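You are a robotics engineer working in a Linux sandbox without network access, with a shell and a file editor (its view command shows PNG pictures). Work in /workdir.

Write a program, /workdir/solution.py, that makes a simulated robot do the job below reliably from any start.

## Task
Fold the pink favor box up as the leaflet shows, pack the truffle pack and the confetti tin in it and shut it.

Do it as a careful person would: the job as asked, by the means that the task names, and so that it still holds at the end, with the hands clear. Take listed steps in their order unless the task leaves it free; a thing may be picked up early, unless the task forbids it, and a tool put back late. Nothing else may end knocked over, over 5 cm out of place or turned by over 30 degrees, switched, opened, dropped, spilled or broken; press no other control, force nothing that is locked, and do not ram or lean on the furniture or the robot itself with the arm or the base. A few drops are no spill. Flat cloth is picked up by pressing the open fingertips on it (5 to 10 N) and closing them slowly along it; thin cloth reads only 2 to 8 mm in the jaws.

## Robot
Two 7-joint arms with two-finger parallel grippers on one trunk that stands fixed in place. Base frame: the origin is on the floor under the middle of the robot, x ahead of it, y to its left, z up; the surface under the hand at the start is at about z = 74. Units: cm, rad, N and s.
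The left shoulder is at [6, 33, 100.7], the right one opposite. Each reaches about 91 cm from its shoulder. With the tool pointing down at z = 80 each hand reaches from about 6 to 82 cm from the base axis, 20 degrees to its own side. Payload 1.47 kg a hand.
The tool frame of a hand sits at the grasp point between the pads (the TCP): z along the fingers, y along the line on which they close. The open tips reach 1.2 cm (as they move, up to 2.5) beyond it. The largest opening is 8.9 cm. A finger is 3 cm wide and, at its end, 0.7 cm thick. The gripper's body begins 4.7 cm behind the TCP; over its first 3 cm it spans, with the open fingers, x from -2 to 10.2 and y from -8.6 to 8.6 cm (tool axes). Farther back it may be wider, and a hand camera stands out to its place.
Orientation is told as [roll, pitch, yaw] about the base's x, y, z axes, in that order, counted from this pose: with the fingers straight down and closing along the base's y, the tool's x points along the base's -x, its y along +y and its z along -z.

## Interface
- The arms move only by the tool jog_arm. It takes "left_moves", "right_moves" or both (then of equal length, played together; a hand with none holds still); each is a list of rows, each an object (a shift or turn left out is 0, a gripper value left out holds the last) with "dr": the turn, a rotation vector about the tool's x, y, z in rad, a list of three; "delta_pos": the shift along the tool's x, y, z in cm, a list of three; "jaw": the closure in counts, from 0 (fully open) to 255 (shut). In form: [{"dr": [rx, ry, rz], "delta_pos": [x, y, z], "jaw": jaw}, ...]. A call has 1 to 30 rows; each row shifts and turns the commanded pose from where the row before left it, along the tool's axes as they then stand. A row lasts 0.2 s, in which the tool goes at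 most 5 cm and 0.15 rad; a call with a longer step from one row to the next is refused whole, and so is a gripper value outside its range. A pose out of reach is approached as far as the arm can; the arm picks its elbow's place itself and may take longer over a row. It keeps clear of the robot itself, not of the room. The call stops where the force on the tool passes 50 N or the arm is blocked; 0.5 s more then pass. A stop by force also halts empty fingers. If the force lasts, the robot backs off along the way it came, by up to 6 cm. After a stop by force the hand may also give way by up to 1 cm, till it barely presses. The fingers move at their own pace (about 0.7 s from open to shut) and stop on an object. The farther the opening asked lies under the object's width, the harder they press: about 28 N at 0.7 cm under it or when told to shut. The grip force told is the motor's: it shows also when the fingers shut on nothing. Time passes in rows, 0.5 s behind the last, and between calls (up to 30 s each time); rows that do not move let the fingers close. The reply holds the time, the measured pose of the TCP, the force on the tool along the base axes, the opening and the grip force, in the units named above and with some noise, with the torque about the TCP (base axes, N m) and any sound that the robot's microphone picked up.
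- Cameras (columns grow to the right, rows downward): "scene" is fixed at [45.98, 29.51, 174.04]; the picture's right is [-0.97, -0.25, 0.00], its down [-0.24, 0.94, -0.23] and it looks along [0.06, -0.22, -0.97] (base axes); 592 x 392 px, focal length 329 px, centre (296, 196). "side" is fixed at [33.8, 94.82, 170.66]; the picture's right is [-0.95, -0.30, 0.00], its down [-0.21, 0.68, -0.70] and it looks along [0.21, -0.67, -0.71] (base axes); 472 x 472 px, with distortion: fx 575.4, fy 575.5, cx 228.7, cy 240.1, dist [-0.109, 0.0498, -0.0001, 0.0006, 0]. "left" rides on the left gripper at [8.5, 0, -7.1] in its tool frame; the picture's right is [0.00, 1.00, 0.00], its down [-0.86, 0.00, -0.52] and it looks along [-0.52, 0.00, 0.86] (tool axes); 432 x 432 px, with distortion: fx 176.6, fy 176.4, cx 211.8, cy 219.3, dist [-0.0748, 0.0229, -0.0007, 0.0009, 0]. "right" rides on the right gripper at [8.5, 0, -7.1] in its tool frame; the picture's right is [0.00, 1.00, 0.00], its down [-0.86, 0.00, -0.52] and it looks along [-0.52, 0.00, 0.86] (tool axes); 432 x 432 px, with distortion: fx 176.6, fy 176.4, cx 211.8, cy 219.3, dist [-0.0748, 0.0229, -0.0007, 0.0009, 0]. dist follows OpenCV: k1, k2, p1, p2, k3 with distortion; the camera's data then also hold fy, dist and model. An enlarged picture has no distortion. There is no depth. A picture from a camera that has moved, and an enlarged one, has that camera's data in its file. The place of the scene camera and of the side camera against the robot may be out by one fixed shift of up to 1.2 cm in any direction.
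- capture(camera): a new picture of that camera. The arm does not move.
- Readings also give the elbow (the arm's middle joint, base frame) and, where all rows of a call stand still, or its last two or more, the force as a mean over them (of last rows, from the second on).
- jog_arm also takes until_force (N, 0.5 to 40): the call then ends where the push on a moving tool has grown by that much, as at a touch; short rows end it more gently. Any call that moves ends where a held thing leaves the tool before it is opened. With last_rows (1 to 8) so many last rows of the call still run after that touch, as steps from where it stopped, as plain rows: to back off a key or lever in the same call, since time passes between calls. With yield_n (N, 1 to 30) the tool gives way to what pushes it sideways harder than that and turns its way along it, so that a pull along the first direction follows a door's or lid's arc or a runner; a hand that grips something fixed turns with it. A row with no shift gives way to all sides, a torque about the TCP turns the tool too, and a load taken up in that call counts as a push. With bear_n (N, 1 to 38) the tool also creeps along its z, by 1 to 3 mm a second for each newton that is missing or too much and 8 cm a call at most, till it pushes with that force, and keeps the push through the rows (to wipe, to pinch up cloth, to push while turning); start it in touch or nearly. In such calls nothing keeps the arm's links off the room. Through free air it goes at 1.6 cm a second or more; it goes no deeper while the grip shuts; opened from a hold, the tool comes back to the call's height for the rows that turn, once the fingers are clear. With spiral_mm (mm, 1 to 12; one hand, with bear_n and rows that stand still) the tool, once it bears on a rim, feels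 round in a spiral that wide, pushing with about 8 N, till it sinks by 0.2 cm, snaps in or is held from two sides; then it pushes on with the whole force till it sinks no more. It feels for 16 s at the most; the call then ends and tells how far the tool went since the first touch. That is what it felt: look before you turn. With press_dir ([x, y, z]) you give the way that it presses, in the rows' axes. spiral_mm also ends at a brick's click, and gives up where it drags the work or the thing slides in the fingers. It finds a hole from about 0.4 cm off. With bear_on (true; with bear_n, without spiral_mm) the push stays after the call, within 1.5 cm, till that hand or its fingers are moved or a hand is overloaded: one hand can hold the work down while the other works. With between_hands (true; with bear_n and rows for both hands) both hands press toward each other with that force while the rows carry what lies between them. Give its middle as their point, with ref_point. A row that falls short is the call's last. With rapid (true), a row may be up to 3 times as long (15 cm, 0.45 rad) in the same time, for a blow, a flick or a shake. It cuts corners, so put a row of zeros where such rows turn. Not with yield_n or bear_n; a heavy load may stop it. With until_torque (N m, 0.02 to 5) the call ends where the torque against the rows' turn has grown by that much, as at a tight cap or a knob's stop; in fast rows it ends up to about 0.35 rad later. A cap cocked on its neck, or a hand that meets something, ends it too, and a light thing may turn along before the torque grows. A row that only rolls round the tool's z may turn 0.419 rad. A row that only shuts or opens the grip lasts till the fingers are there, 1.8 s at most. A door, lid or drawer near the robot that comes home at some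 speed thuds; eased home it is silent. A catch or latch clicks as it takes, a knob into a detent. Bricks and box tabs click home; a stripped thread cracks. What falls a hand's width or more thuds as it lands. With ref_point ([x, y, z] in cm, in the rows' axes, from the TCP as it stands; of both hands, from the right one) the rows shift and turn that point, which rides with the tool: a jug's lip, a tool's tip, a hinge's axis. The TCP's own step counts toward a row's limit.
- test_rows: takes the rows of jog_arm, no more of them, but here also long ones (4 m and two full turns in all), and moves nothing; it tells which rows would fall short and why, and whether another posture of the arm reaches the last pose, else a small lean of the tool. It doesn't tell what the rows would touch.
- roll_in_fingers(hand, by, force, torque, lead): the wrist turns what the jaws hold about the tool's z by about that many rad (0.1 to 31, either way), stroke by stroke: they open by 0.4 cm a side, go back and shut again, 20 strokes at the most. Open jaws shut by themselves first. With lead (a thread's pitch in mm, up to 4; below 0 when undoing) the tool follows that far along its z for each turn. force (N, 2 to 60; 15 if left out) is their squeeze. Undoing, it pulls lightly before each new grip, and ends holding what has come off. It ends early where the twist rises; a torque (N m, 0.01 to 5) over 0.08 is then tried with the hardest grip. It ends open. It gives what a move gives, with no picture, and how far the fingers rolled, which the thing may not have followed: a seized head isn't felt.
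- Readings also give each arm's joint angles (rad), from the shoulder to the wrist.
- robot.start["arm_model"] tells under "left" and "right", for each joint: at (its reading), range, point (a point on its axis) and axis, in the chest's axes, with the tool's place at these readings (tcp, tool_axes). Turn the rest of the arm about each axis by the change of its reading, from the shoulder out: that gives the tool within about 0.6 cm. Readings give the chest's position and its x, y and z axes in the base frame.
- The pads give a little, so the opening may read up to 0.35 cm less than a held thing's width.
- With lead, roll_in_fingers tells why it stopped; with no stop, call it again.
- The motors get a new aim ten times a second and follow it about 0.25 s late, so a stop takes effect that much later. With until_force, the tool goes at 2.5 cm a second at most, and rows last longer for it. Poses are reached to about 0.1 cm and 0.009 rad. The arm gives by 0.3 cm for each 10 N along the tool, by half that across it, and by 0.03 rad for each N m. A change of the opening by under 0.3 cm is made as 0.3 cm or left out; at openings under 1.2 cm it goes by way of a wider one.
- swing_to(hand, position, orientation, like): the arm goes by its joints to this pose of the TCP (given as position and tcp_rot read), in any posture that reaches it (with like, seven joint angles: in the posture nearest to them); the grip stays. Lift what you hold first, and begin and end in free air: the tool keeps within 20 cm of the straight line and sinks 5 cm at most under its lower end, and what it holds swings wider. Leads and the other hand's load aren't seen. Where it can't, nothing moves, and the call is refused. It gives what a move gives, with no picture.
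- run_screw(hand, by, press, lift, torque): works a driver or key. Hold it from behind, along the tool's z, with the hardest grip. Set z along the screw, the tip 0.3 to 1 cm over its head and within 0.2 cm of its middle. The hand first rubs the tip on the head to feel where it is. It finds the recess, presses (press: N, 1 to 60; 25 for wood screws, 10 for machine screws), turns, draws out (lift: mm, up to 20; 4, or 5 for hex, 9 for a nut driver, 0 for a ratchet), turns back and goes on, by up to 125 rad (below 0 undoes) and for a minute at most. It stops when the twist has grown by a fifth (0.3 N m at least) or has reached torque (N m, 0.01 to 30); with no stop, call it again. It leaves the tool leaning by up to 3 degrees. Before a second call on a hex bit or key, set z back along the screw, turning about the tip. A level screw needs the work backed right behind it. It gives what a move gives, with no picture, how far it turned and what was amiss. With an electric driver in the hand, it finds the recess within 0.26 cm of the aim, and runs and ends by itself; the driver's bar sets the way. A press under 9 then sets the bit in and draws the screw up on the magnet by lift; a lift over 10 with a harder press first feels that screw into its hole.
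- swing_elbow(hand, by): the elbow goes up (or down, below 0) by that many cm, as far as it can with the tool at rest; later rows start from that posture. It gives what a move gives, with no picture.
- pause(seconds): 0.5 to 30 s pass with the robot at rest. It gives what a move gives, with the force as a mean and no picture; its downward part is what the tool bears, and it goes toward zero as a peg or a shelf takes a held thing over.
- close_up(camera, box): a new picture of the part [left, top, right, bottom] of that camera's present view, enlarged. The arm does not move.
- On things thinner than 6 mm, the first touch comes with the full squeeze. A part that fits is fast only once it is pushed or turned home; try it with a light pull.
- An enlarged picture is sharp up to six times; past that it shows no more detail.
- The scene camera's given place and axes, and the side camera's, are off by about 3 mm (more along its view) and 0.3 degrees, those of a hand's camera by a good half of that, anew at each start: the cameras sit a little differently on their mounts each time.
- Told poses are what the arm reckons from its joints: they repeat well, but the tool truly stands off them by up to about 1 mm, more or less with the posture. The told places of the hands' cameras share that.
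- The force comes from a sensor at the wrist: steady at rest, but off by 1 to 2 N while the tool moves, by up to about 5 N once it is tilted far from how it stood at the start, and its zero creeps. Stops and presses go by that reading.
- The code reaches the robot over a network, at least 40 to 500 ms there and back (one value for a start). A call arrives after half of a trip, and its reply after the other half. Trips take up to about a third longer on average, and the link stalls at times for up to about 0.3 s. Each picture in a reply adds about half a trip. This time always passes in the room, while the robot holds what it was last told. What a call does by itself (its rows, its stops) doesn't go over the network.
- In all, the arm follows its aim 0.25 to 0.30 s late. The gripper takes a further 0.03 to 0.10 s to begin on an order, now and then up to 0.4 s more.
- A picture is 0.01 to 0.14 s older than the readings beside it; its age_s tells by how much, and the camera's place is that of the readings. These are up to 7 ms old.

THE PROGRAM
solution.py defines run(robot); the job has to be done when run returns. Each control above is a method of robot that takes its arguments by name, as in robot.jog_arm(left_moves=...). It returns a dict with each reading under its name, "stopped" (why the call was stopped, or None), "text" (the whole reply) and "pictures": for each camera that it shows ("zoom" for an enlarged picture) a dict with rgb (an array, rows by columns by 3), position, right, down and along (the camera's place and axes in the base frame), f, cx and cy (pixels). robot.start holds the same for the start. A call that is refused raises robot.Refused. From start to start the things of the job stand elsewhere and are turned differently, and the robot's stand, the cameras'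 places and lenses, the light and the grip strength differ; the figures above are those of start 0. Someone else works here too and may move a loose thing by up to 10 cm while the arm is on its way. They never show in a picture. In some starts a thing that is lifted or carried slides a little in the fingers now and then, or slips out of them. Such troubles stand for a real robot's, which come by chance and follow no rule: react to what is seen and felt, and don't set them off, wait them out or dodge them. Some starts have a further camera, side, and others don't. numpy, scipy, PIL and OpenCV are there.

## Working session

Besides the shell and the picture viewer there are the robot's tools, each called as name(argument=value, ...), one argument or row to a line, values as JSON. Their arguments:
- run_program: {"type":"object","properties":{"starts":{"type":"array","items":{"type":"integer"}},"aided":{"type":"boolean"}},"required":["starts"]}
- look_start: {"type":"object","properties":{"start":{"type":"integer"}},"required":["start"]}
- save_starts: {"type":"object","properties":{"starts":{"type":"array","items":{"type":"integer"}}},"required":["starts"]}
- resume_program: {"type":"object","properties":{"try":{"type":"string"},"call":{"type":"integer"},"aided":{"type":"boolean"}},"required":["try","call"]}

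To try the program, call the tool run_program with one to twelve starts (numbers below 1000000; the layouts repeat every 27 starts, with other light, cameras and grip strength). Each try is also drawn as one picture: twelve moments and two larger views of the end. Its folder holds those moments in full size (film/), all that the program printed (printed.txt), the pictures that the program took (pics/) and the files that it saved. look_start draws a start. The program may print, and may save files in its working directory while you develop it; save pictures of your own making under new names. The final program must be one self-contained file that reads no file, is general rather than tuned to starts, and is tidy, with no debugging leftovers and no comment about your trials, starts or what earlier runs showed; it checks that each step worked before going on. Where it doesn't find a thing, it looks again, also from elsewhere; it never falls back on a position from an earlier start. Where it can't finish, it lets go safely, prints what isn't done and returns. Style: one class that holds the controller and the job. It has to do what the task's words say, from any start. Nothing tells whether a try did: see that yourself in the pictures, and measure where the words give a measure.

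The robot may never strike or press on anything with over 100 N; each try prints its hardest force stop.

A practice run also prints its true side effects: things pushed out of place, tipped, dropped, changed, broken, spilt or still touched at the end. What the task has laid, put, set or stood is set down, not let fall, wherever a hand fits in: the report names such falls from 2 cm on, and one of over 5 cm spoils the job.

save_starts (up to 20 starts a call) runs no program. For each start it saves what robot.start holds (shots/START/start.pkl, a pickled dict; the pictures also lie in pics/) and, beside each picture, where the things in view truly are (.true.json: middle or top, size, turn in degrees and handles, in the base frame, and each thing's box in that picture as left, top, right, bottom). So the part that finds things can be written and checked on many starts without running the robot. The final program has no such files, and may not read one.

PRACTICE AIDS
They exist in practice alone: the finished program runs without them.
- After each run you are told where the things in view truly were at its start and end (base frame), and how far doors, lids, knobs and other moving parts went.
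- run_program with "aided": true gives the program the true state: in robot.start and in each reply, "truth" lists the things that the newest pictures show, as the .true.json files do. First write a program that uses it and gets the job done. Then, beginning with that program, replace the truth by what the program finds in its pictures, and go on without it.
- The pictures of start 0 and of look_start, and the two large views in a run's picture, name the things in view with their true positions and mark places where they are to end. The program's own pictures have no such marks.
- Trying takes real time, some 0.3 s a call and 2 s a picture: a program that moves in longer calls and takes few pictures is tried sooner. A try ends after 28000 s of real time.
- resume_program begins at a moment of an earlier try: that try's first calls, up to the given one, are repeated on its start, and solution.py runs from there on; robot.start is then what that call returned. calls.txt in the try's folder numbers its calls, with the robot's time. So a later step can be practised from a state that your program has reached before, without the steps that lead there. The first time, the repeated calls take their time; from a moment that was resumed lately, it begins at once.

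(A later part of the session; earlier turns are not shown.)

```bash
cd /workdir && cat src/job.py
```

```text
    # Moving the items

    def room(self, clearance, waypoint):
        """How far the gripper's low parts keep from the other things on the table."""
        position, rotation, width = waypoint
        points = position + (HULL + HULL_SPREAD * width / 2 + tip_reach(width) * UP) @ rotation.T
        column, row = cells(points[points[:, 2] < self.table + TALL]).T
        return ndimage.map_coordinates(clearance, [row, column], order=0, mode='nearest').min(initial=10.0)

    def overlap(self, waypoint):
        """How far the box's edges reach into the space that the fingers take on their way to a waypoint."""
        position, rotation, width = waypoint
        x, y, z = ((self.surface() - position) @ rotation).T
        depth = np.minimum(tip_reach(width) - z, 4.5)
        return np.minimum(width / 2 + 1 + 0.7 * depth - np.abs(y), 2.4 - np.abs(x))[depth > 0.6].max(initial=0.0)

    def within_reach(self, hand, waypoint):
        position, rotation, _ = waypoint
        shoulder = self.chest + self.arms[hand]['point'][0]
        wrist = (position - WRIST * rotation[:, 2] - shoulder)[:2]
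        return np.linalg.norm(wrist) < REACH and unit(wrist) @ unit(rotation[:2, 0]) > -0.8

    def grip(self, middle, yaw, grasp, height, width):
        """Waypoint for a grasp of an item that lies at this base-frame place and height, the camera toward its yaw."""
        along, lean = grasp
        camera = self.azimuth(yaw)
        point = self.local(np.array([*middle, self.table + height])) + along * heading(camera)
        depth = max(0.9 - 0.01 * abs(lean), 0.25 + 1.6 * abs(np.sin(np.radians(lean))))
        return self.place(point + depth * UP, stance(camera, camera + 180, lean), width)

    def best_grasp(self, hand, name):
        """The camera's azimuth, and the offset and lean, that leave the gripper room and are least awkward."""
        (middle, yaw), clearance, options = self.items[name], self.clearance(), []
        grasps = [(0.0, lean) for lean in (0, 15)]
        if name == TRUFFLE:
            grasps += [(-way * 3.5, way * lean) for way in (1, -1) for lean in (-15, 0, 15, 30)]
        for camera in yaw + np.array((0, 180) if name == TRUFFLE else (0, -45, 45, -90, 90)):
            for grasp in grasps:
                waypoint = self.grip(middle, camera, grasp, self.ground(middle), ITEMS[name][1] + 1.4)
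                awkward = 0.7 * abs(np.sign(grasp[0])) + 0.008 * abs(grasp[1] - 12) - 0.05 * heading(camera)[0]
                if self.within_reach(hand, waypoint):
                    room = min(self.room(clearance, waypoint), 1.8 - self.overlap(waypoint))
                    options.append((room - awkward, camera, grasp))
        if not options or max(options)[0] < -1.5:
            raise Trouble(f'the {name} cannot be reached')
        return max(options)[1:]

    def take(self, hand, name, camera, grasp):
        middle, width = self.items[name][0], ITEMS[name][1]
        height = self.ground(middle)
        self.travel(hand, self.grip(middle, camera, grasp, height, width + 1.4))
        self.move({hand: self.grip(middle, camera, grasp, height + 3.0, width + 1.4)}, step=2.5)
        self.wait(0.5)
        seen, now, _ = self.spot(self.picture(hand), name, height)
        if seen and np.linalg.norm(now - middle) > 0.8:
            self.items[name][0] = now
            raise Trouble(f'the {name} has moved')
        if self.move({hand: self.grip(middle, camera, grasp, height, width + 1.4)}, step=0.4, until_force=4):
            raise Trouble(f'the fingers met something beside the {name}')
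        for squeeze in (0.25, 0.6):
            self.move({hand: self.shifted(hand, width=width - squeeze)}, step=0.3)
            self.wait(0.5)
            if self.holds(hand, name, 3.5):
                return
        raise Trouble(f'the {name} is not in the fingers')

    def holds(self, hand, name, force=1.5):
        return self.reading[hand + '_grip_force'] > force and abs(self.opening(hand) - ITEMS[name][1]) < 0.7

    def carry(self, hand, name, camera, grasp, middle, yaw):
        """Take the held item to a place, no higher than need be, and set it down unless something stands there."""
        width, start, height = self.width[hand], self.items[name][0], self.ground(middle)
        yaw = camera + (yaw - camera + 180) % 360 - 180
        way = list(zip(np.linspace(start, middle, 12), np.linspace(camera, yaw, 12)))
        clearance = self.clearance()
        rooms = [self.room(clearance, self.grip(*place, grasp, 1.0, width)) for place in way]
        others = [np.c_[self.items[other][0][None], self.table + 2] for other in self.items if other != name]
        points = np.concatenate([self.surface(), *others])
        beside = np.min([np.linalg.norm(points[:, :2] - place, axis=1) for place, _ in way], 0) < 9
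        lift = points[beside, 2].max(initial=self.table) - self.table + 1.2
        lift = max(lift, TALL * (min(rooms) < min(rooms[0], 1) - 0.2))
        try:
            self.move({hand: self.grip(start, camera, grasp, lift, width)}, step=1.0, carrying=True)
            self.move({hand: [self.grip(*place, grasp, lift, width) for place in way]}, step=2.5, carrying=True)
        finally:
            self.items[name][0] = self.world(self.aimed_tip(hand))[:2]
        if not self.holds(hand, name):
            raise Trouble(f'the {name} has slipped')
        self.items[name] = [np.array(middle), yaw]
        self.move({hand: self.grip(middle, yaw, grasp, height - 0.5, width)}, step=0.4, carrying=True, until_force=3)
        if self.aimed_tip(hand)[2] > height + 4:
            return False
        self.move({hand: self.shifted(hand, width=ITEMS[name][1] + 1.0)}, step=0.3)
        self.wait(0.5)
        self.move({hand: self.shifted(hand, 2.5 * UP)}, step=1.0)
        self.rise(hand)
        return True

    def bring(self, hand, name, camera, grasp, middle, yaw):
        """Take an item and set it down at a place; if that is blocked, put it back."""
        self.take(hand, name, camera, grasp)
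        start = self.items[name][0]
        if not self.carry(hand, name, camera, grasp, middle, yaw):
            self.carry(hand, name, self.items[name][1], grasp, start, camera)
            raise Trouble(f'the place for the {name} is blocked')

    def park(self, name, *zones):
        """Put an item on the nearest free spot that lies outside the first of these zones that leaves one."""
        hand = self.find(name)
        camera, grasp = self.best_grasp(hand, name)
        clearance, length = self.clearance(), ITEMS[name][0] - ITEMS[name][1]
        others = np.any([~self.bare, *(self.outline(other, 5.0) for other in self.items if other != name)], 0)
        for zone in zones:
            space = ndimage.minimum_filter1d(spaced(others | zone), int(length * MAP_SCALE) + 1, axis=0)
            spots = MAP_CORNER + np.argwhere(space[::4, ::4] > ITEMS[name][1] / 2 + 1.2) * 4 / MAP_SCALE
            for spot in spots[np.argsort(np.linalg.norm(spots - self.items[name][0], axis=1))]:
                waypoints = [self.grip(spot, 0.0, way, 0.0, ITEMS[name][1] + 1.4) for way in (grasp, (0.0, 15))]
                if all(self.within_reach(hand, w) and self.room(clearance, w) > 1.8 for w in waypoints):
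                    return self.bring(hand, name, camera, grasp, spot, 0.0)
        raise Trouble(f'there is no room for the {name}')

    # Laying the blank out

    def best_pose(self):
        """Square to the robot, within reach, with room for the hands; the near side wholly on the table or well off it."""
        yaw = 90 - 90 * self.mirror
        x = self.edge + 16.6 if self.edge + 16.6 < FARTHEST else min(self.edge + 9.8, FARTHEST)
        clearance = self.clearance()

        def cost(y):
            air = self.zone((x, y, yaw), [rectangle(-7, 11, -33.5, 45)])
            beyond = y + (32.5 if self.mirror > 0 else 22.5) - self.end
            return abs(y) + 10 * max(-clearance[air].min(), 0) + 10 * max(beyond, 0)
        return np.array([x, min(np.arange(-15.0, 15.1), key=cost), yaw])

    def lack(self):
        """The shift and turn that would bring the blank to its best pose."""
        lack = self.best_pose() - self.box
        return np.array([*lack[:2], (lack[2] + 180) % 360 - 180])

    @staticmethod
    def zone(pose, outlines):
        return painted([cells(outline @ box_axes(pose[2]).T + (*pose[:2], 0)) for outline in outlines]) > 0

    def lay_out(self):
        """Bring the blank to its best pose, and the items out of its way and the hands'."""
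        flat = [outline for _, outline, _ in PANELS.values()]
        self.survey()
        for _ in range(10):
            lack = self.lack()
            there = np.all(np.abs(lack) < (0.7, 1.2, 2.5))
            sweep = spaced(np.any([self.zone(self.box + t * lack, flat) for t in np.linspace(0, 1.1, 9)], 0)) < 1.5
            work = spaced(self.zone(self.box + lack, [*flat, rectangle(-1, 1, 29, 33)])) < 3.5
            for name in ITEMS:
                if (self.outline(name) & (work if there else sweep)).any():
                    self.park(name, sweep | (spaced(work) < 1), sweep)
            if there:
                return self.calibrate()
            self.locate(self.nearer_hand())
            self.drag(lack * min(1.15, 11 / np.linalg.norm(lack * (1, 1, 0.25))))
            self.stand_by(self.fore)
            self.chart(self.locate(self.aft))
        raise Trouble('the blank would not slide into place')

    def drag(self, by):
        """Slide and turn the blank under the fingertips of both hands."""
        spots = {self.fore: (np.array([-1.0, -9.0, 0]), stance(-60, -140, 15)),
                 self.aft: (np.array([-1.0, 17.0, 0]), stance(60, 140, 15))}
        for hand, (spot, attitude) in spots.items():
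            self.travel(hand, self.place(spot, attitude))
        self.move({hand: self.place(spot + 1.6 * UP, attitude) for hand, (spot, attitude) in spots.items()})
        wishes = {hand: self.force(hand) + 8 * UP for hand in spots}
        self.move({hand: self.place(spot + 0.3 * UP, attitude) for hand, (spot, attitude) in spots.items()}, step=0.4)
        self.steer(wishes)
        spots = {hand: (self.aimed_tip(hand), attitude) for hand, (_, attitude) in spots.items()}
        paths, start = {hand: [] for hand in spots}, self.box
        for t in np.linspace(0, 1, 7)[1:]:
            self.set_frame(start + t * by)
            for hand, (spot, attitude) in spots.items():
                paths[hand].append(self.place(spot, attitude))
        self.move(paths, step=1.0)
        self.move({hand: self.shifted(hand, 0.8 * UP) for hand in spots}, step=0.3)
        self.move({hand: self.shifted(hand, (TRAVEL - 1) * UP) for hand in spots})
        self.set_frame(start + 0.85 * by)

    def calibrate(self):
        """Learn how the hands' cameras sit from views of the flat blank with the wrists turned different ways."""
        pictures = []
        for hand, other in ((self.aft, self.fore), (self.fore, self.aft)):
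            self.stand_by(other)
            pictures += [self.look(hand, (0, 4), 30, camera, 0.0) for camera in (-70, 0, 70)]
        if self.fit(pictures, calibrate=True) < 0.55:
            raise Trouble('the blank has moved')

    # Folding

    def hold(self, hand, spot, toward, lean=50, force=25, height=0.0):
        """Press the shut fingertips on a spot, the hand leant out of the way."""
        attitude = stance(toward + 180, toward, lean)
        spot = np.array([*spot, height])
        self.travel(hand, self.place(spot + 5 * heading(toward), attitude))
        self.move({hand: self.place(spot + 9 * UP + 2.5 * heading(toward), attitude)})
        if self.move({hand: self.place(spot + (1.4 + 1.6 * np.sin(np.radians(lean))) * UP, attitude)}, until_force=9):
            raise Trouble('something is in the way of the fingers')
        free = self.force(hand)
        if not self.move({hand: self.place(spot - 0.5 * UP, attitude)}, step=0.25, until_force=3):
            raise Trouble('the fingers found nothing to press on')
        self.touch[hand] = self.shifted(hand, 0.3 * UP)
        self.steer({hand: free + force * UP}, give=0.05)

    def unhold(self, hand):
        self.move({hand: self.touch.pop(hand)}, step=0.3)
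        self.move({hand: self.shifted(hand, 0.6 * UP)}, step=0.3)
        self.rise(hand)

    def hook(self, hand, hinge, azimuth, length, camera, angle=58, curl=0.0, width=OPEN, lean=2.5):
        """Carry a flat panel's edge up by friction on a pad; once it stays off the table, take it again from below.

        Where the pad feels no edge, the panel may stand ajar already: the finger then sweeps up from under it."""
        out = heading(azimuth)
        overhangs = self.world(hinge + length * out)[0] < self.edge - 1.0
        low, lean = (-0.9, np.degrees(np.arcsin(1.85 / width))) if overhangs else (-0.15, lean)
        directions = np.array([out] if overhangs else [out, UP])

        def at(radius, height):
            return self.place(hinge + radius * out + height * UP, stance(camera, azimuth, lean), width, out)

        def arc(degrees):
            radius, a = start @ out - curl * min(degrees / 26, 1.0), np.radians(degrees)
            return at(radius * np.cos(a), start[2] * np.cos(a) + radius * np.sin(a))
        self.travel(hand, at(length + 0.8, 0))
        raised = False
        for _ in range(4):
            self.move({hand: at(length + 0.8, 0.8)})
            free = self.force(hand)
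            self.move({hand: [at(length + 0.8, low), at(length - 0.15, low)]}, step=0.25)
            push = (4.8 if raised else 8.0) * out + 2.5 * UP
            self.steer({hand: directions @ (free + push)}, directions, tolerance=1.0, give=0.035)
            start = self.aimed_tip(hand, out) - hinge
            self.move({hand: arc(30 / length)}, step=0.12)
            self.move({hand: [arc(a) for a in np.linspace(30 / length, 26, 5)[1:]]}, step=0.6)
            held = (self.force(hand) - free) @ out > 1.5
            if held and raised:
                self.move({hand: [arc(a) for a in np.linspace(26, angle, 6)[1:]]}, step=0.8)
                return at
            raised = raised or held
            self.move({hand: at(length + 0.8, length * 0.4)}, step=1.0)
        start = (length - 0.5) * out + 0.45 * UP
        self.move({hand: [at(length + 0.8, 0.45), *(arc(a) for a in np.linspace(0, angle, 12))]}, step=0.5)
        return at

    def crease(self, hand, name, least, peak, dwell):
        """Bend a panel past upright and let it spring back, each time farther, till it rests at the least angle."""
        _, outline, azimuth = PANELS[name]
        out, camera = heading(azimuth), 0 if name == 'flap' else 90
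        length = np.ptp(outline @ out)
        hinge = (outline[0] @ out) * out + (0, 2.0 if 'side' in name else 20.4 * ('wing' in name), 0)
        radius = length - 1.6
        loose = [name, *(panel for panel in PANELS if PANELS[panel][0] == name)]

        def slant(degrees):
            return heading(degrees)[0] * out + heading(degrees)[1] * UP
< truncated lines 264-291 >
...ength)]}, step=1.5)
            self.folds[name] = 0.58 * peak
            self.locate(hand, loose, above=(0, hinge[1] if 'side' in name else 17), height=28)
            peak = min(peak + np.clip((least + 3 - self.folds[name]) / 0.6, 0, 12), 166)
        if self.folds[name] < least - 5:
            raise Trouble(f'the {name} does not stay up')

    def fold_sides(self):
        self.stand_by(self.fore)
        self.locate(self.aft, SIDES)
        if max(self.folds.values()) < 15 and np.any(np.abs(self.lack()) > (1.5, 3.0, 6.0)):
            self.lay_out()
        self.hold(self.fore, (0, -5), -90)
        self.locate(self.aft, SIDES)
        for name in SIDES:
            self.crease(self.aft, name, least=82, peak=149, dwell=30)
        self.unhold(self.fore)

    def fold_ear(self, hand, side, end, rest):
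        """Take an ear loosely between the pads from above and turn it round its crease."""
        hinge = np.array([side * 8.9, end * 6.35, 2.8])

        def at(degrees, width=1.0, lift=0.0):
            degrees *= side * end
            return self.place(hinge + 4.6 * heading(90 * end + degrees) + lift * UP,
                              stance(degrees - 90 * end * side), width)
        rest = max(rest, -35)
        self.travel(hand, at(rest, 5.5, 5))
        self.move({hand: [at(rest, 5.5, 5), at(rest, 5.5)]}, step=2)
        self.move({hand: at(rest)}, step=0.6)
        self.move({hand: [at(a) for a in np.linspace(rest, 148, 23)[1:]]})
        self.wait(3)
        self.move({hand: [*(at(a) for a in np.linspace(148, 80, 12)[1:]), at(80, 2.5), at(80, 2.5, 9)]})

    def fold_ears(self):
        for hand, holder, name, end in ((self.aft, self.fore, 'back', 1), (self.fore, self.aft, 'front', -1)):
            ears = {f'far {name} ear': 1, f'near {name} ear': -1}
            self.stand_by(hand)
            self.hold(holder, (3, -15 * end), -90 * end, lean=35, force=12)
            for attempt in range(3):
                self.locate(hand, [*SIDES, *ears], above=(0, 2 * end))
                todo = [ear for ear in ears if ear not in self.bent or self.folds[ear] < 45]
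                if not todo:
                    break
                if attempt == 2:
                    raise Trouble('an ear does not stay in')
                for ear in todo:
                    self.fold_ear(hand, ears[ear], end, min(self.folds[ear], 15 if ear in self.bent else -10))
                    self.folds[ear] = 82.0
                    self.bent.add(ear)
            self.unhold(holder)

    def right_side(self, hand, side):
        """Nudge a side a little past upright, so that it comes to rest as straight as it can."""
        def at(x, height):
            return self.place((side * x, -2.5, height), stance(-90, 90 - 90 * side, 2.5), 4.0, heading(90 - 90 * side))
        self.travel(hand, at(10.6, 4.6))
        self.move({hand: at(10.6, 4.6)})
        self.move({hand: at(8.45, 4.6)}, step=0.4)
        self.wait(4)
        self.move({hand: at(10.4, 4.6)}, step=0.5)

    def roll_front(self, hand):
        """Push the front wall upright, lay the inner wall over it and pinch the two together."""
        inward = heading(90)

        def span(y, height, width, lean, finger=-inward):
            return self.place((0, y, height), stance(0, -90, lean), width, finger)

        def poke(pivot, radius, angle, lean):
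            _, y, z = pivot + radius * ray(180 - angle) + BOARD * ray(270 - angle) + 0.62 * ray(180 + lean)
            return span(y, z, 0.0, lean)
        self.travel(hand, span(-20, 0, 0.0, 45))
        self.move({hand: [span(-20, 7, 0.0, 45), span(-17, 3.2, 0.0, 45)]})
        self.move({hand: [poke((0, -6.67, BOARD), 4.8, a, 55) for a in np.linspace(24, 87, 7)]}, step=0.8)
        over = [poke((0, -6.6, 5.9), 4.0, 98, 40)]
        over += [poke((0, -6.5, 5.95), 4.1, *angles) for angles in ((115, 35), (135, 25), (150, 15), (163, 4))]
        self.move({hand: over + [span(-2.7, 7.1, 6.5, 3, inward), span(-2.7, 7.0, 6.5, 27, inward)]}, step=0.6, twist=0.07)
        self.move({hand: [span(*s) for s in ((-6.95, 4.5, 4.8, 27), (-6.95, 3.6, 4.2, 20), (-6.95, 3.3, 3.7, 12),
                                             (-6.9, 2.4, 2.9, 4), (-6.9, 0.95, 2.7, 0))]}, step=0.5, twist=0.07)
        self.move({hand: self.place((0, -5.9, 1.05), stance(0))}, step=0.6)
        for _ in range(5):
            self.move({hand: self.shifted(hand, (0, -0.15, 0.12))}, step=0.15)
            if self.opening(hand) < 1.2:
                break
        pinched = 0.4 < self.opening(hand) < 1.2
        self.move({hand: self.place((0, -6.3, 1.5), stance(0), 3.0)}, step=0.6)
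        self.move({hand: self.place((0, -6.3, 9.0), stance(0), 3.0)}, step=2)
        if not pinched:
            raise Trouble('the inner wall did not come down')

    def fold_front(self):
        fore, aft = self.fore, self.aft
        self.stand_by(fore)
        self.hold(aft, (0, 4.5), 90, lean=58)
        for attempt in range(4):
            self.locate(fore, [*SIDES, 'front', 'inner'], above=(0, -3))
            if self.folds['front'] > 15:
                break
            if attempt == 3:
                raise Trouble('the front wall does not lift')
            at = self.hook(fore, np.array([0, -6.67, 0]), -90, 11.78, 0, angle=50, curl=0.7)
            self.move({fore: [at(5.0, 8.8), at(2.5, 9.3), at(0.8, 9.3)]}, step=0.8)
            self.move({fore: [at(5.0, 9.0), at(10.5, 7)]}, step=2)
            self.folds.update(front=25.0, rim=15.0, inner=15.0)
        for side in (1, -1):
            self.right_side(fore, side)
        self.roll_front(fore)
        self.folds.update({name: 90.0 for name in PANELS if 'front' in name or name in (*SIDES, 'rim', 'inner')})
        self.unhold(aft)

    def lock_front(self):
        """Press on the front wall's top till the tabs click into their slots, and pinch it again where they don't."""
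        self.stand_by(self.aft)
        for x, force in ((0.0, 20), (4.7, 25), (-4.7, 25)):
            self.locate(self.fore)
            self.hold(self.fore, (x, -6.9), -90, lean=25, force=force, height=5.9)
            self.unhold(self.fore)
            if self.clicks >= 2:
                return
        self.rock_tray(0)
        raise Trouble('the tabs have not clicked')

    def rock_tray(self, degrees):
        """Pinch the front wall and rock the tray about the back crease, so that the lid comes to rest off the table."""
        def wall(tilt, width=0.0):
            spin = turn('x', -tilt)
            return self.place(BACK_CREASE + spin @ ((0, -6.33, 2.9) - BACK_CREASE), spin @ stance(0, 180, 20), width)
        self.travel(self.fore, wall(0, 3.0))
        if self.move({self.fore: wall(0, 3.0)}, step=0.5, until_force=5):
            raise Trouble('the fingers missed the front wall')
        self.move({self.fore: wall(0)}, step=0.6)
        if self.opening(self.fore) < 0.3:
            raise Trouble('the fingers missed the front wall')
        self.move({self.fore: [wall(degrees * t) for t in 1 - np.abs(np.linspace(-1, 1, 15))]}, step=1.0)
        self.folds['back'] = max(self.folds['back'], degrees / 3)

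    def fold_back(self):
        """Raise the back wall with the lid, then lay them down again for the wings and the flap to be bent."""
        fore, aft = self.fore, self.aft

        def chain(angle, side, radius=20.8):
            return self.place(BACK_CREASE + radius * ray(angle) + side * 0.7 * ray(angle + 90),
                              stance(0, 90, 35 if side < 0 else 20))
        self.rock_tray(42)
        self.travel(aft, self.place((0, 33, 0), stance(0, 90, 35)))
        self.move({aft: [self.place((0, 32, 1.2), stance(0, 90, 35)), chain(5, -1)]}, step=2)
        self.move({aft: [chain(a, -1) for a in np.linspace(5, 94, 12)[1:]]}, step=1.5)
        self.move({aft: [chain(a, -1) for a in np.linspace(94, 40, 8)[1:]]}, step=2.5)
        self.move({aft: [chain(40, -1, 27), chain(68, 1, 27), chain(68, 1)]})
        self.move({aft: [chain(a, 1) for a in np.linspace(68, 0, 10)[1:]]}, step=1.5)
        self.folds['back'] = 0.0
        self.bent.add('back')
        self.touch[aft] = self.shifted(aft, 0.3 * UP)
        self.let_go(fore)

    def fold_lid(self):
        self.stand_by(self.aft)
        self.locate(self.fore, ['back'], above=(0, 8))
        if 'back' not in self.bent:
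            self.fold_back()
        self.hold(self.fore, (0, 16.5), -90, lean=35)
        self.folds['back'] = 0.0
        self.let_go(self.aft)
        self.locate(self.aft, ['flap', *WINGS], above=(0, 17), height=28)
        self.crease(self.aft, 'flap', least=60, peak=118, dwell=2)
        for name in WINGS:
            self.crease(self.aft, name, least=89, peak=156, dwell=10)
        self.unhold(self.fore)
        self.stand_by(self.aft)
        self.folds['back'] = 6.0
        self.locate(self.fore, ['back'], above=(0, 8))
        self.rock_tray(42)
        self.let_go(self.fore)

    # Packing and shutting

    def in_tray(self, name):
        return np.all(np.abs(self.local(np.array([*self.items[name][0], 0]))[:2]) < (8.0, 6.3))

    def pack(self, name):
        """Set an item on its seat; one that ends too near the front wall is rocked toward the back."""
        hand = self.find(name)
        if not self.in_tray(name):
            if self.best_grasp(hand, name)[1][0]:
                self.park(name, spaced(self.zone(self.box, [rectangle(-9, 9, -7, 28)])) < 7)
            self.locate(hand, ['back'], above=(0, 6))
            hand = self.find(name)
            yaw = self.box[2] + 90 * self.mirror - 90 - (name == TIN) * (90 if hand == 'left' else -90)
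            self.bring(hand, name, *self.best_grasp(hand, name), self.world(SEATS[name])[:2], yaw)
        for attempt in range(3):
            seen, *self.items[name] = self.spot(self.locate(hand, ['back'], above=(0, 2)), name, FLOOR)
            if not (seen and self.in_tray(name)):
                raise Trouble(f'the {name} is not in the box')
            middle, yaw = self.items[name]
            if attempt == 2 or self.local(footprint(name, yaw) + (*middle, 0))[:, 1].min() > FRONT_LIMITS[name]:
                return
            hand = self.fore
            self.stand_by(self.aft)
            self.rock_tray(42)
            self.let_go(hand)

    def shut(self):
        """Push the lid over with the aft hand while the fore hand backs the front wall and then tucks the flap in."""
        fore, aft = self.fore, self.aft

        def knee(wall):
            return BACK_CREASE + 5.69 * ray(wall)

        def lid(wall, top, along=10.0, lean=35, sink=0.0):
            return self.against(knee(wall) + along * ray(wall + top), ray(wall + top - 90), stance(0, 90, lean), -sink)

        def flap(top, bend, along=3.4, gap=0.0):
            return self.against(knee(90) + 12.32 * ray(90 + top) + along * ray(90 + top + bend), ray(top + bend),
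                                stance(0, -90, 45), gap)

        def stop(gap, height=3.6):
            return self.against(np.array([0, -6.67, height]), ray(180), stance(0, -90, 58), gap)
        self.stand_by(aft)
        self.locate(fore, ['back', 'lid'], above=(0, 8))
        self.travel(fore, stop(3))
        self.move({fore: stop(2)})
        self.move({fore: stop(0)}, step=0.5)
        self.travel(aft, self.place((0, 30, 0), stance(0, 90, 35)))
        self.move({aft: [self.place((0, 28, 1.2), stance(0, 90, 35)), lid(6, 0)]}, step=2)
        self.move({aft: [lid(a, 0) for a in np.linspace(6, 88, 10)[1:]]}, step=1.5)
        self.move({aft: [lid(90, 10), lid(90, 20, 8.5, 40), lid(90, 30, 6.5, 40), lid(90, 42, 5, 40),
                         lid(90, 50, 5, 37), lid(90, 58, 5, 35)]}, step=0.8)
        self.move({fore: stop(1)}, step=0.3)
        self.move({fore: [stop(6), stop(6, 13), flap(58, 55, gap=1.0)]}, step=2)
        self.move({fore: [flap(58, 75), flap(58, 95), flap(58, 114)]}, step=0.5)
        for top, bend, along in ((63, 114, 3.4), (68, 113, 3.4), (74, 112, 2.2)):
            self.move({fore: flap(top, bend, along), aft: lid(90, top, 5, 35, 0.1)}, step=0.3)
        self.move({fore: self.shifted(fore, (0, -2.5, 1))}, step=0.5)
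        self.move({fore: self.shifted(fore, (0, -6, 5))})
        self.move({aft: [lid(90, top, 5, 30, 0.15) for top in (84, 90)]}, step=0.3)
        self.move({aft: self.shifted(aft, (0, 0.5, 1.5))}, step=0.3)
        self.folds.update(back=50.0, lid=45.0)
        self.stand_by(fore)
        if not self.is_shut(aft):
            raise Trouble('the lid has not stayed shut')
        self.stand_by(aft)

    def is_shut(self, hand):
        pictures = [self.look(hand, (-13, y), 29, lean=35) for y in (5, -3)]
        former = self.box, dict(self.folds)
        self.folds.update({name: 90.0 for name in PANELS}, back=85.0, lid=95.0, flap=85.0)
        self.fit(pictures, reaches=(2.0, 1.2, 0.8))
        for name in ('back', 'lid'):
            self.gauge(pictures[0], name)
        if self.fit(pictures, ['back', 'lid']) > 0.65 and self.folds['back'] + self.folds['lid'] > 173:
            return True
        self.set_frame(former[0])
        self.folds = former[1]
        return False

    # The job

    def let_go(self, hand):
        """Set down or loosen what the hand has, draw it back along its fingers and take it up."""
        if hand in self.touch:
            return self.unhold(hand)
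        if any(self.holds(hand, name) for name in ITEMS):
            self.move({hand: self.shifted(hand, -self.aimed_tip(hand)[2] * UP)}, step=0.4, until_force=3)
        if self.reading[hand + '_grip_force'] > 1.5 and self.opening(hand) > 0.2:
            self.move({hand: self.shifted(hand, width=min(self.opening(hand) + 1.6, OPEN))}, step=0.6)
        if self.aimed_tip(hand)[2] < TRAVEL - 1:
            self.move({hand: self.shifted(hand, -5 * self.aim[hand][1][:, 2] @ self.axes)}, step=1.0)
            self.rise(hand)

    def attempt(self, action, *arguments):
        try:
            action(*arguments)
            return True
        except (Trouble, self.robot.Refused) as trouble:
            print('Trouble:', trouble)
            return False

    def steps(self):
        return [('laying the blank out', self.lay_out), ('the sides', self.fold_sides), ('the ears', self.fold_ears),
                ('the front wall', self.fold_front), ('its tabs', self.lock_front),
                ('the back wall, wings and flap', self.fold_lid),
                *((f'packing the {name}', lambda name=name: self.pack(name)) for name in ITEMS), ('shutting', self.shut)]

    def run(self):
        steps = self.steps()
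        for index, (_, step) in enumerate(steps):
            for _ in range(4):
                if self.attempt(step):
                    break
                for hand in sorted(HANDS, key=self.touch.__contains__):
                    self.attempt(self.let_go, hand)
            else:
                print('Not done:', '; '.join(text for text, _ in steps[index:]))
                return
        print('The box is folded, packed and shut.')
```

```bash
cd /workdir && sed -n 252,300p src/job.py; cat src/dev.py src/e.py src/g.py mk2.sh lg.sh res.py
```

```text
    def crease(self, hand, name, least, peak, dwell):
        """Bend a panel past upright and let it spring back, each time farther, till it rests at the least angle."""
        _, outline, azimuth = PANELS[name]
        out, camera = heading(azimuth), 0 if name == 'flap' else 90
        length = np.ptp(outline @ out)
        hinge = (outline[0] @ out) * out + (0, 2.0 if 'side' in name else 20.4 * ('wing' in name), 0)
        radius = length - 1.6
        loose = [name, *(panel for panel in PANELS if PANELS[panel][0] == name)]

        def slant(degrees):
            return heading(degrees)[0] * out + heading(degrees)[1] * UP

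        def attitude(lean):
            return turn('x', -10 * (name == 'far side')) @ stance(camera, azimuth, lean)

        def above(reach, height):
            return self.place(hinge + reach * out + height * UP, attitude(0))

        def press(degrees):
            return self.against(hinge + BOARD * UP + radius * slant(degrees), slant(degrees - 90),
                                attitude(np.interp(degrees, (70, 160), (0, 16))))
        for _ in range(4):
            rest = self.folds[name]
            if rest >= least:
                return
            if rest < 40:
                at = self.hook(hand, hinge, azimuth, length, camera, **({} if 'side' in name else {'width': 4.0, 'lean': 8}))
                self.move({hand: [at(radius * heading(a)[0] + BOARD, radius * heading(a)[1] + BOARD) for a in (80, 100, 70)]},
                          step=0.8)
                self.move({hand: [at(length * 0.7 + 0.9, length), at(length * 0.7 + 0.9, length + 2.5)]}, step=1.5)
                rest = 48
            else:
                self.travel(hand, above(length, 0))
            clear = length * heading(rest)[0] + 1.9
            self.move({hand: [above(clear, length + 2.5), above(clear, radius * heading(rest)[1])]}, step=1.5)
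            self.move({hand: [press(a) for a in np.linspace(rest + 15, peak, 10)]}, step=0.8)
            self.insist(hand, press(peak))
            self.wait(dwell)
            self.move({hand: [press(a) for a in np.linspace(peak, 70, 6)[1:]] + [above(3.0, length)]}, step=1.5)
            self.folds[name] = 0.58 * peak
            self.locate(hand, loose, above=(0, hinge[1] if 'side' in name else 17), height=28)
            peak = min(peak + np.clip((least + 3 - self.folds[name]) / 0.6, 0, 12), 166)
        if self.folds[name] < least - 5:
            raise Trouble(f'the {name} does not stay up')

    def fold_sides(self):
        self.stand_by(self.fore)
        self.locate(self.aft, SIDES)


np.set_printoptions(suppress=True, precision=2, linewidth=160)


import builtins
LOG = open('log.txt', 'a')


def print(*a):
    text = ' '.join(map(str, a))
    LOG.write(text + '\n'); LOG.flush()
    if text.startswith(('Trouble', 'Not done', 'The box')):
        builtins.print(text[:110])


class Dev(BoxPacker):
    def __init__(self, robot):
        self.truth, self.shown, self.count = {}, {}, 0
        if 'arm_model' not in robot.start:
            robot.start.update(MODEL)
        super().__init__(robot)
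        self.note(robot.start)

    def note(self, reply):
        for line in re.findall('heard:.*', reply.get('text', '')):
            print('      SOUND', line[:100])
        if reply.get('stopped') and 'as much as' not in reply['stopped']:
            print('      STOP', reply['stopped'][:150])
        if 'out of reach' in reply.get('text', ''):
            print('      REACH', reply['text'][:300])
        for thing in reply.get('truth') or []:
            self.truth[thing['name']] = thing
        return super().note(reply)

    def picture(self, camera, *a):
        p = super().picture(camera, *a)
        self.count += 1
        import pickle
        pickle.dump(dict(camera=camera, truth=self.truth, box=self.box, folds=self.folds, mounts=self.mounts, t=self.reading['time_s']), open('m%03d.pkl' % self.count, 'wb'))
        return p

    def fit(self, *a, **k):
        self.met = super().fit(*a, **k)
        return self.met

    def locate(self, hand, loose=(), *a, **k):
        n = self.count
        p = super().locate(hand, loose, *a, **k)
        self.show(f"see#{self.count - 1}{'!' * (self.count - n - 1)} {self.met:.2f} " + ' '.join(f"{''.join(w[0] for w in x.split()).upper()}={self.folds[x]:.0f}" for x in loose))
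        return p

    def take(self, hand, name, camera, grasp, *a):
        print(f"   take {name[:3]} at {self.items[name][0]} true {self.truth.get(name, {}).get('centre')} cam {camera:.0f} {grasp}")
        return super().take(hand, name, camera, grasp, *a)

    def insist(self, hand, waypoint):
        super().insist(hand, waypoint)
        self.show(f'peak F {np.round(self.force(hand))}', hand if 'pink favor box' in self.truth else None)

    def is_shut(self, hand):
        r = super().is_shut(hand)
        self.show(f"shut? {r} {self.met:.2f} B={self.folds['back']:.0f} L={self.folds['lid']:.0f}")
        return r

    def spot(self, picture, name, height=0.0):
        r = super().spot(picture, name, height)
        if height:
            t = self.truth.get(name, {})
            print(f"   spot {name[:3]} h {height:.1f} {r[0]} at {self.local(np.array([*r[1], 74]))[:2]} {r[2]:.0f} true {self.local(np.array(t.get('centre', (0, 0, 0))))} {t.get('yaw')} tilt {t.get('tilt')}")
        return r

    def restore(self, blob):
        import pickle, zlib, base64
        state = pickle.loads(zlib.decompress(base64.b64decode(blob)))
        self.__dict__.update(state)
        self.set_frame(self.box)

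    def calibrate(self):
        super().calibrate()
        self.show(f'calibrated {self.met:.2f} pose {self.box} edge {self.edge} end {self.end}')

    def steps(self):
        def logged(text, step):
            def go():
                import pickle
                pickle.dump({k: getattr(self, k) for k in ('box', 'folds', 'mounts', 'items', 'edge', 'end', 'bare', 'clicks', 'width', 'arms', 'chest', 'bent')}, open('s_%s.pkl' % text.split()[-1], 'wb'))
                print(f"{self.reading['time_s']:.0f}s == {text}")
                step()
            return go
        return [(t, logged(t, s)) for t, s in super().steps()][self.part]

    part = slice(None)

    def true_pose(self):
        b = self.truth['pink favor box']
        return np.array([*b['centre'][:2], b['yaw']])

    def state(self):
        if 'pink favor box' not in self.truth:
            return ''
        short = lambda n: ''.join(w[0] for w in n[15:].split()) + ('d' if n.endswith(' lid') else '')
        new = {k: v['now'] for k, v in sorted(self.truth.items()) if 'now' in v and abs(v['now'] - self.shown.get(k, 0)) > 0.9}
        self.shown.update(new)
        d = self.box - self.true_pose(); d[2] = (d[2] + 180) % 360 - 180
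        return ' '.join(f'{short(k)}={v:.0f}' for k, v in new.items()) + f" err {d} tilt {self.truth['pink favor box']['tilt']}"

    def show(self, label, cam=None):
        if cam:
            self.picture(cam)
        print(f"{self.reading['time_s']:.0f}s {label}: {self.state()}")

    def feel(self, label, hand):
        p, r = self.pose(hand)
        print(f"   {label} {hand} tip {self.local(p + r[:, 2] * tip_reach(self.opening(hand)))} F {self.force(hand)} w {self.opening(hand)}")

MODEL = {'arm_model': {'left': {'at': [-0.4597, 0.132, -0.245, 1.6343, 0.034, 1.3811, 2.4333], 'range': [[-3.0543, 3.0543], [-2.0246, 2.0595], [-3.0543, 3.0543], [-0.0524, 3.159], [-3.0543, 3.0543], [-1.6581, 3.1067], [-3.0543, 3.0543]], 'point': [[6.0, 33.0, 0.0], [6.0, 33.0, 0.0], [9.45, 34.71, 29.05], [13.41, 38.09, 28.38], [40.22, 60.75, 29.47], [40.22, 60.75, 29.47], [45.98, 65.68, 19.75]], 'axis': [[0.0, 0.0, -1.0], [-0.4437, 0.8962, 0.0], [-0.1179, -0.0584, -0.9913], [-0.646, 0.7627, 0.0319], [-0.7452, -0.6391, 0.1902], [-0.6512, 0.7589, -0.0014], [0.0004, 0.0022, 1.0]], 'tcp': [45.98, 65.64, 4.77], 'tool_axes': [[-1.0, -0.001, 0.0004], [-0.001, 1.0, -0.0022], [-0.0004, -0.0022, -1.0]]}, 'right': {'at': [1.3643, -0.6206, -0.7952, 2.1543, -0.4313, 1.4615, -2.4194], 'range': [[-3.0543, 3.0543], [-2.0246, 2.0595], [-3.0543, 3.0543], [-0.0524, 3.159], [-3.0543, 3.0543], [-1.6581, 3.1067], [-3.0543, 3.0543]], 'point': [[6.0, -33.0, 0.0], [6.0, -33.0, 0.0], [2.51, -49.68, 23.84], [6.79, -47.52, 25.97], [35.06, -26.95, 29.26], [35.06, -26.95, 29.26], [40.77, -21.93, 19.56]], 'axis': [[0.0, 0.0, 1.0], [-0.9788, 0.2049, 0.0], [-0.1192, -0.5692, 0.8135], [-0.5663, 0.712, 0.4152], [0.7463, 0.6567, -0.1085], [-0.6607, 0.7507, -0.0005], [0.0007, 0.0, -1.0]], 'tcp': [40.78, -21.93, 4.58], 'tool_axes':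 [[-1.0, 0.0005, -0.0007], [0.0005, 1.0, 0.0], [0.0007, 0.0, -1.0]]}}, 'chest position': [0.01, -0.0, 100.71]}


def run(robot):
    j = Dev(robot); j.run()


def run(robot):
    j = Dev(robot); j.restore(STATE); j.set_frame((57.7, -0.7, 2))
    print(robot.start['text'][:1500])
    for h in HANDS: j.feel('now', h)
    for c in ('left', 'right', 'scene', 'side'):
        try: j.picture(c)
        except Exception as e: print(e)
    print(j.state())
#!/bin/bash
# mk2.sh            -> final program;  mk2.sh e  -> development build with src/e.py
cd /workdir/src
if [ $# -eq 0 ]; then cat head.py arm.py sight.py room.py job.py tail.py > ../solution.py; else cat head.py arm.py sight.py room.py job.py dev.py state.py $1.py > ../solution.py; fi
cd ..; python3 -c "import runpy; runpy.run_path('solution.py'); print('built')"
#!/bin/bash
# lg.sh <run prefix> [grep pattern]
for d in /workdir/runs/$1*; do echo "--- $(basename $d)"; if [ -n "$2" ]; then grep -E "$2" $d/log.txt | cut -c1-170; else cut -c1-170 $d/log.txt; fi; done
# res.py <run> <step word>: writes src/state.py, prints the call to resume from
import sys,glob,pickle,zlib,base64,re,numpy as np
d=glob.glob(f'/workdir/runs/{sys.argv[1]}*')[0]; s=pickle.load(open(f'{d}/s_{sys.argv[2]}.pkl','rb'))
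t=[float(l.split('s ==')[0]) for l in open(d+'/log.txt') if ' == ' in l and l.split()[-1]==sys.argv[2]][-1]
calls=[(int(l.split()[0]),float(l.split()[1])) for l in open(d+'/calls.txt') if l[0].isdigit()]
print(d.split('/')[-1],[c for c in calls if abs(c[1]-t)<0.7])
open('/workdir/src/state.py','w').write('\nSTATE = %r\n'%base64.b64encode(zlib.compress(pickle.dumps(s,2))).decode())
```

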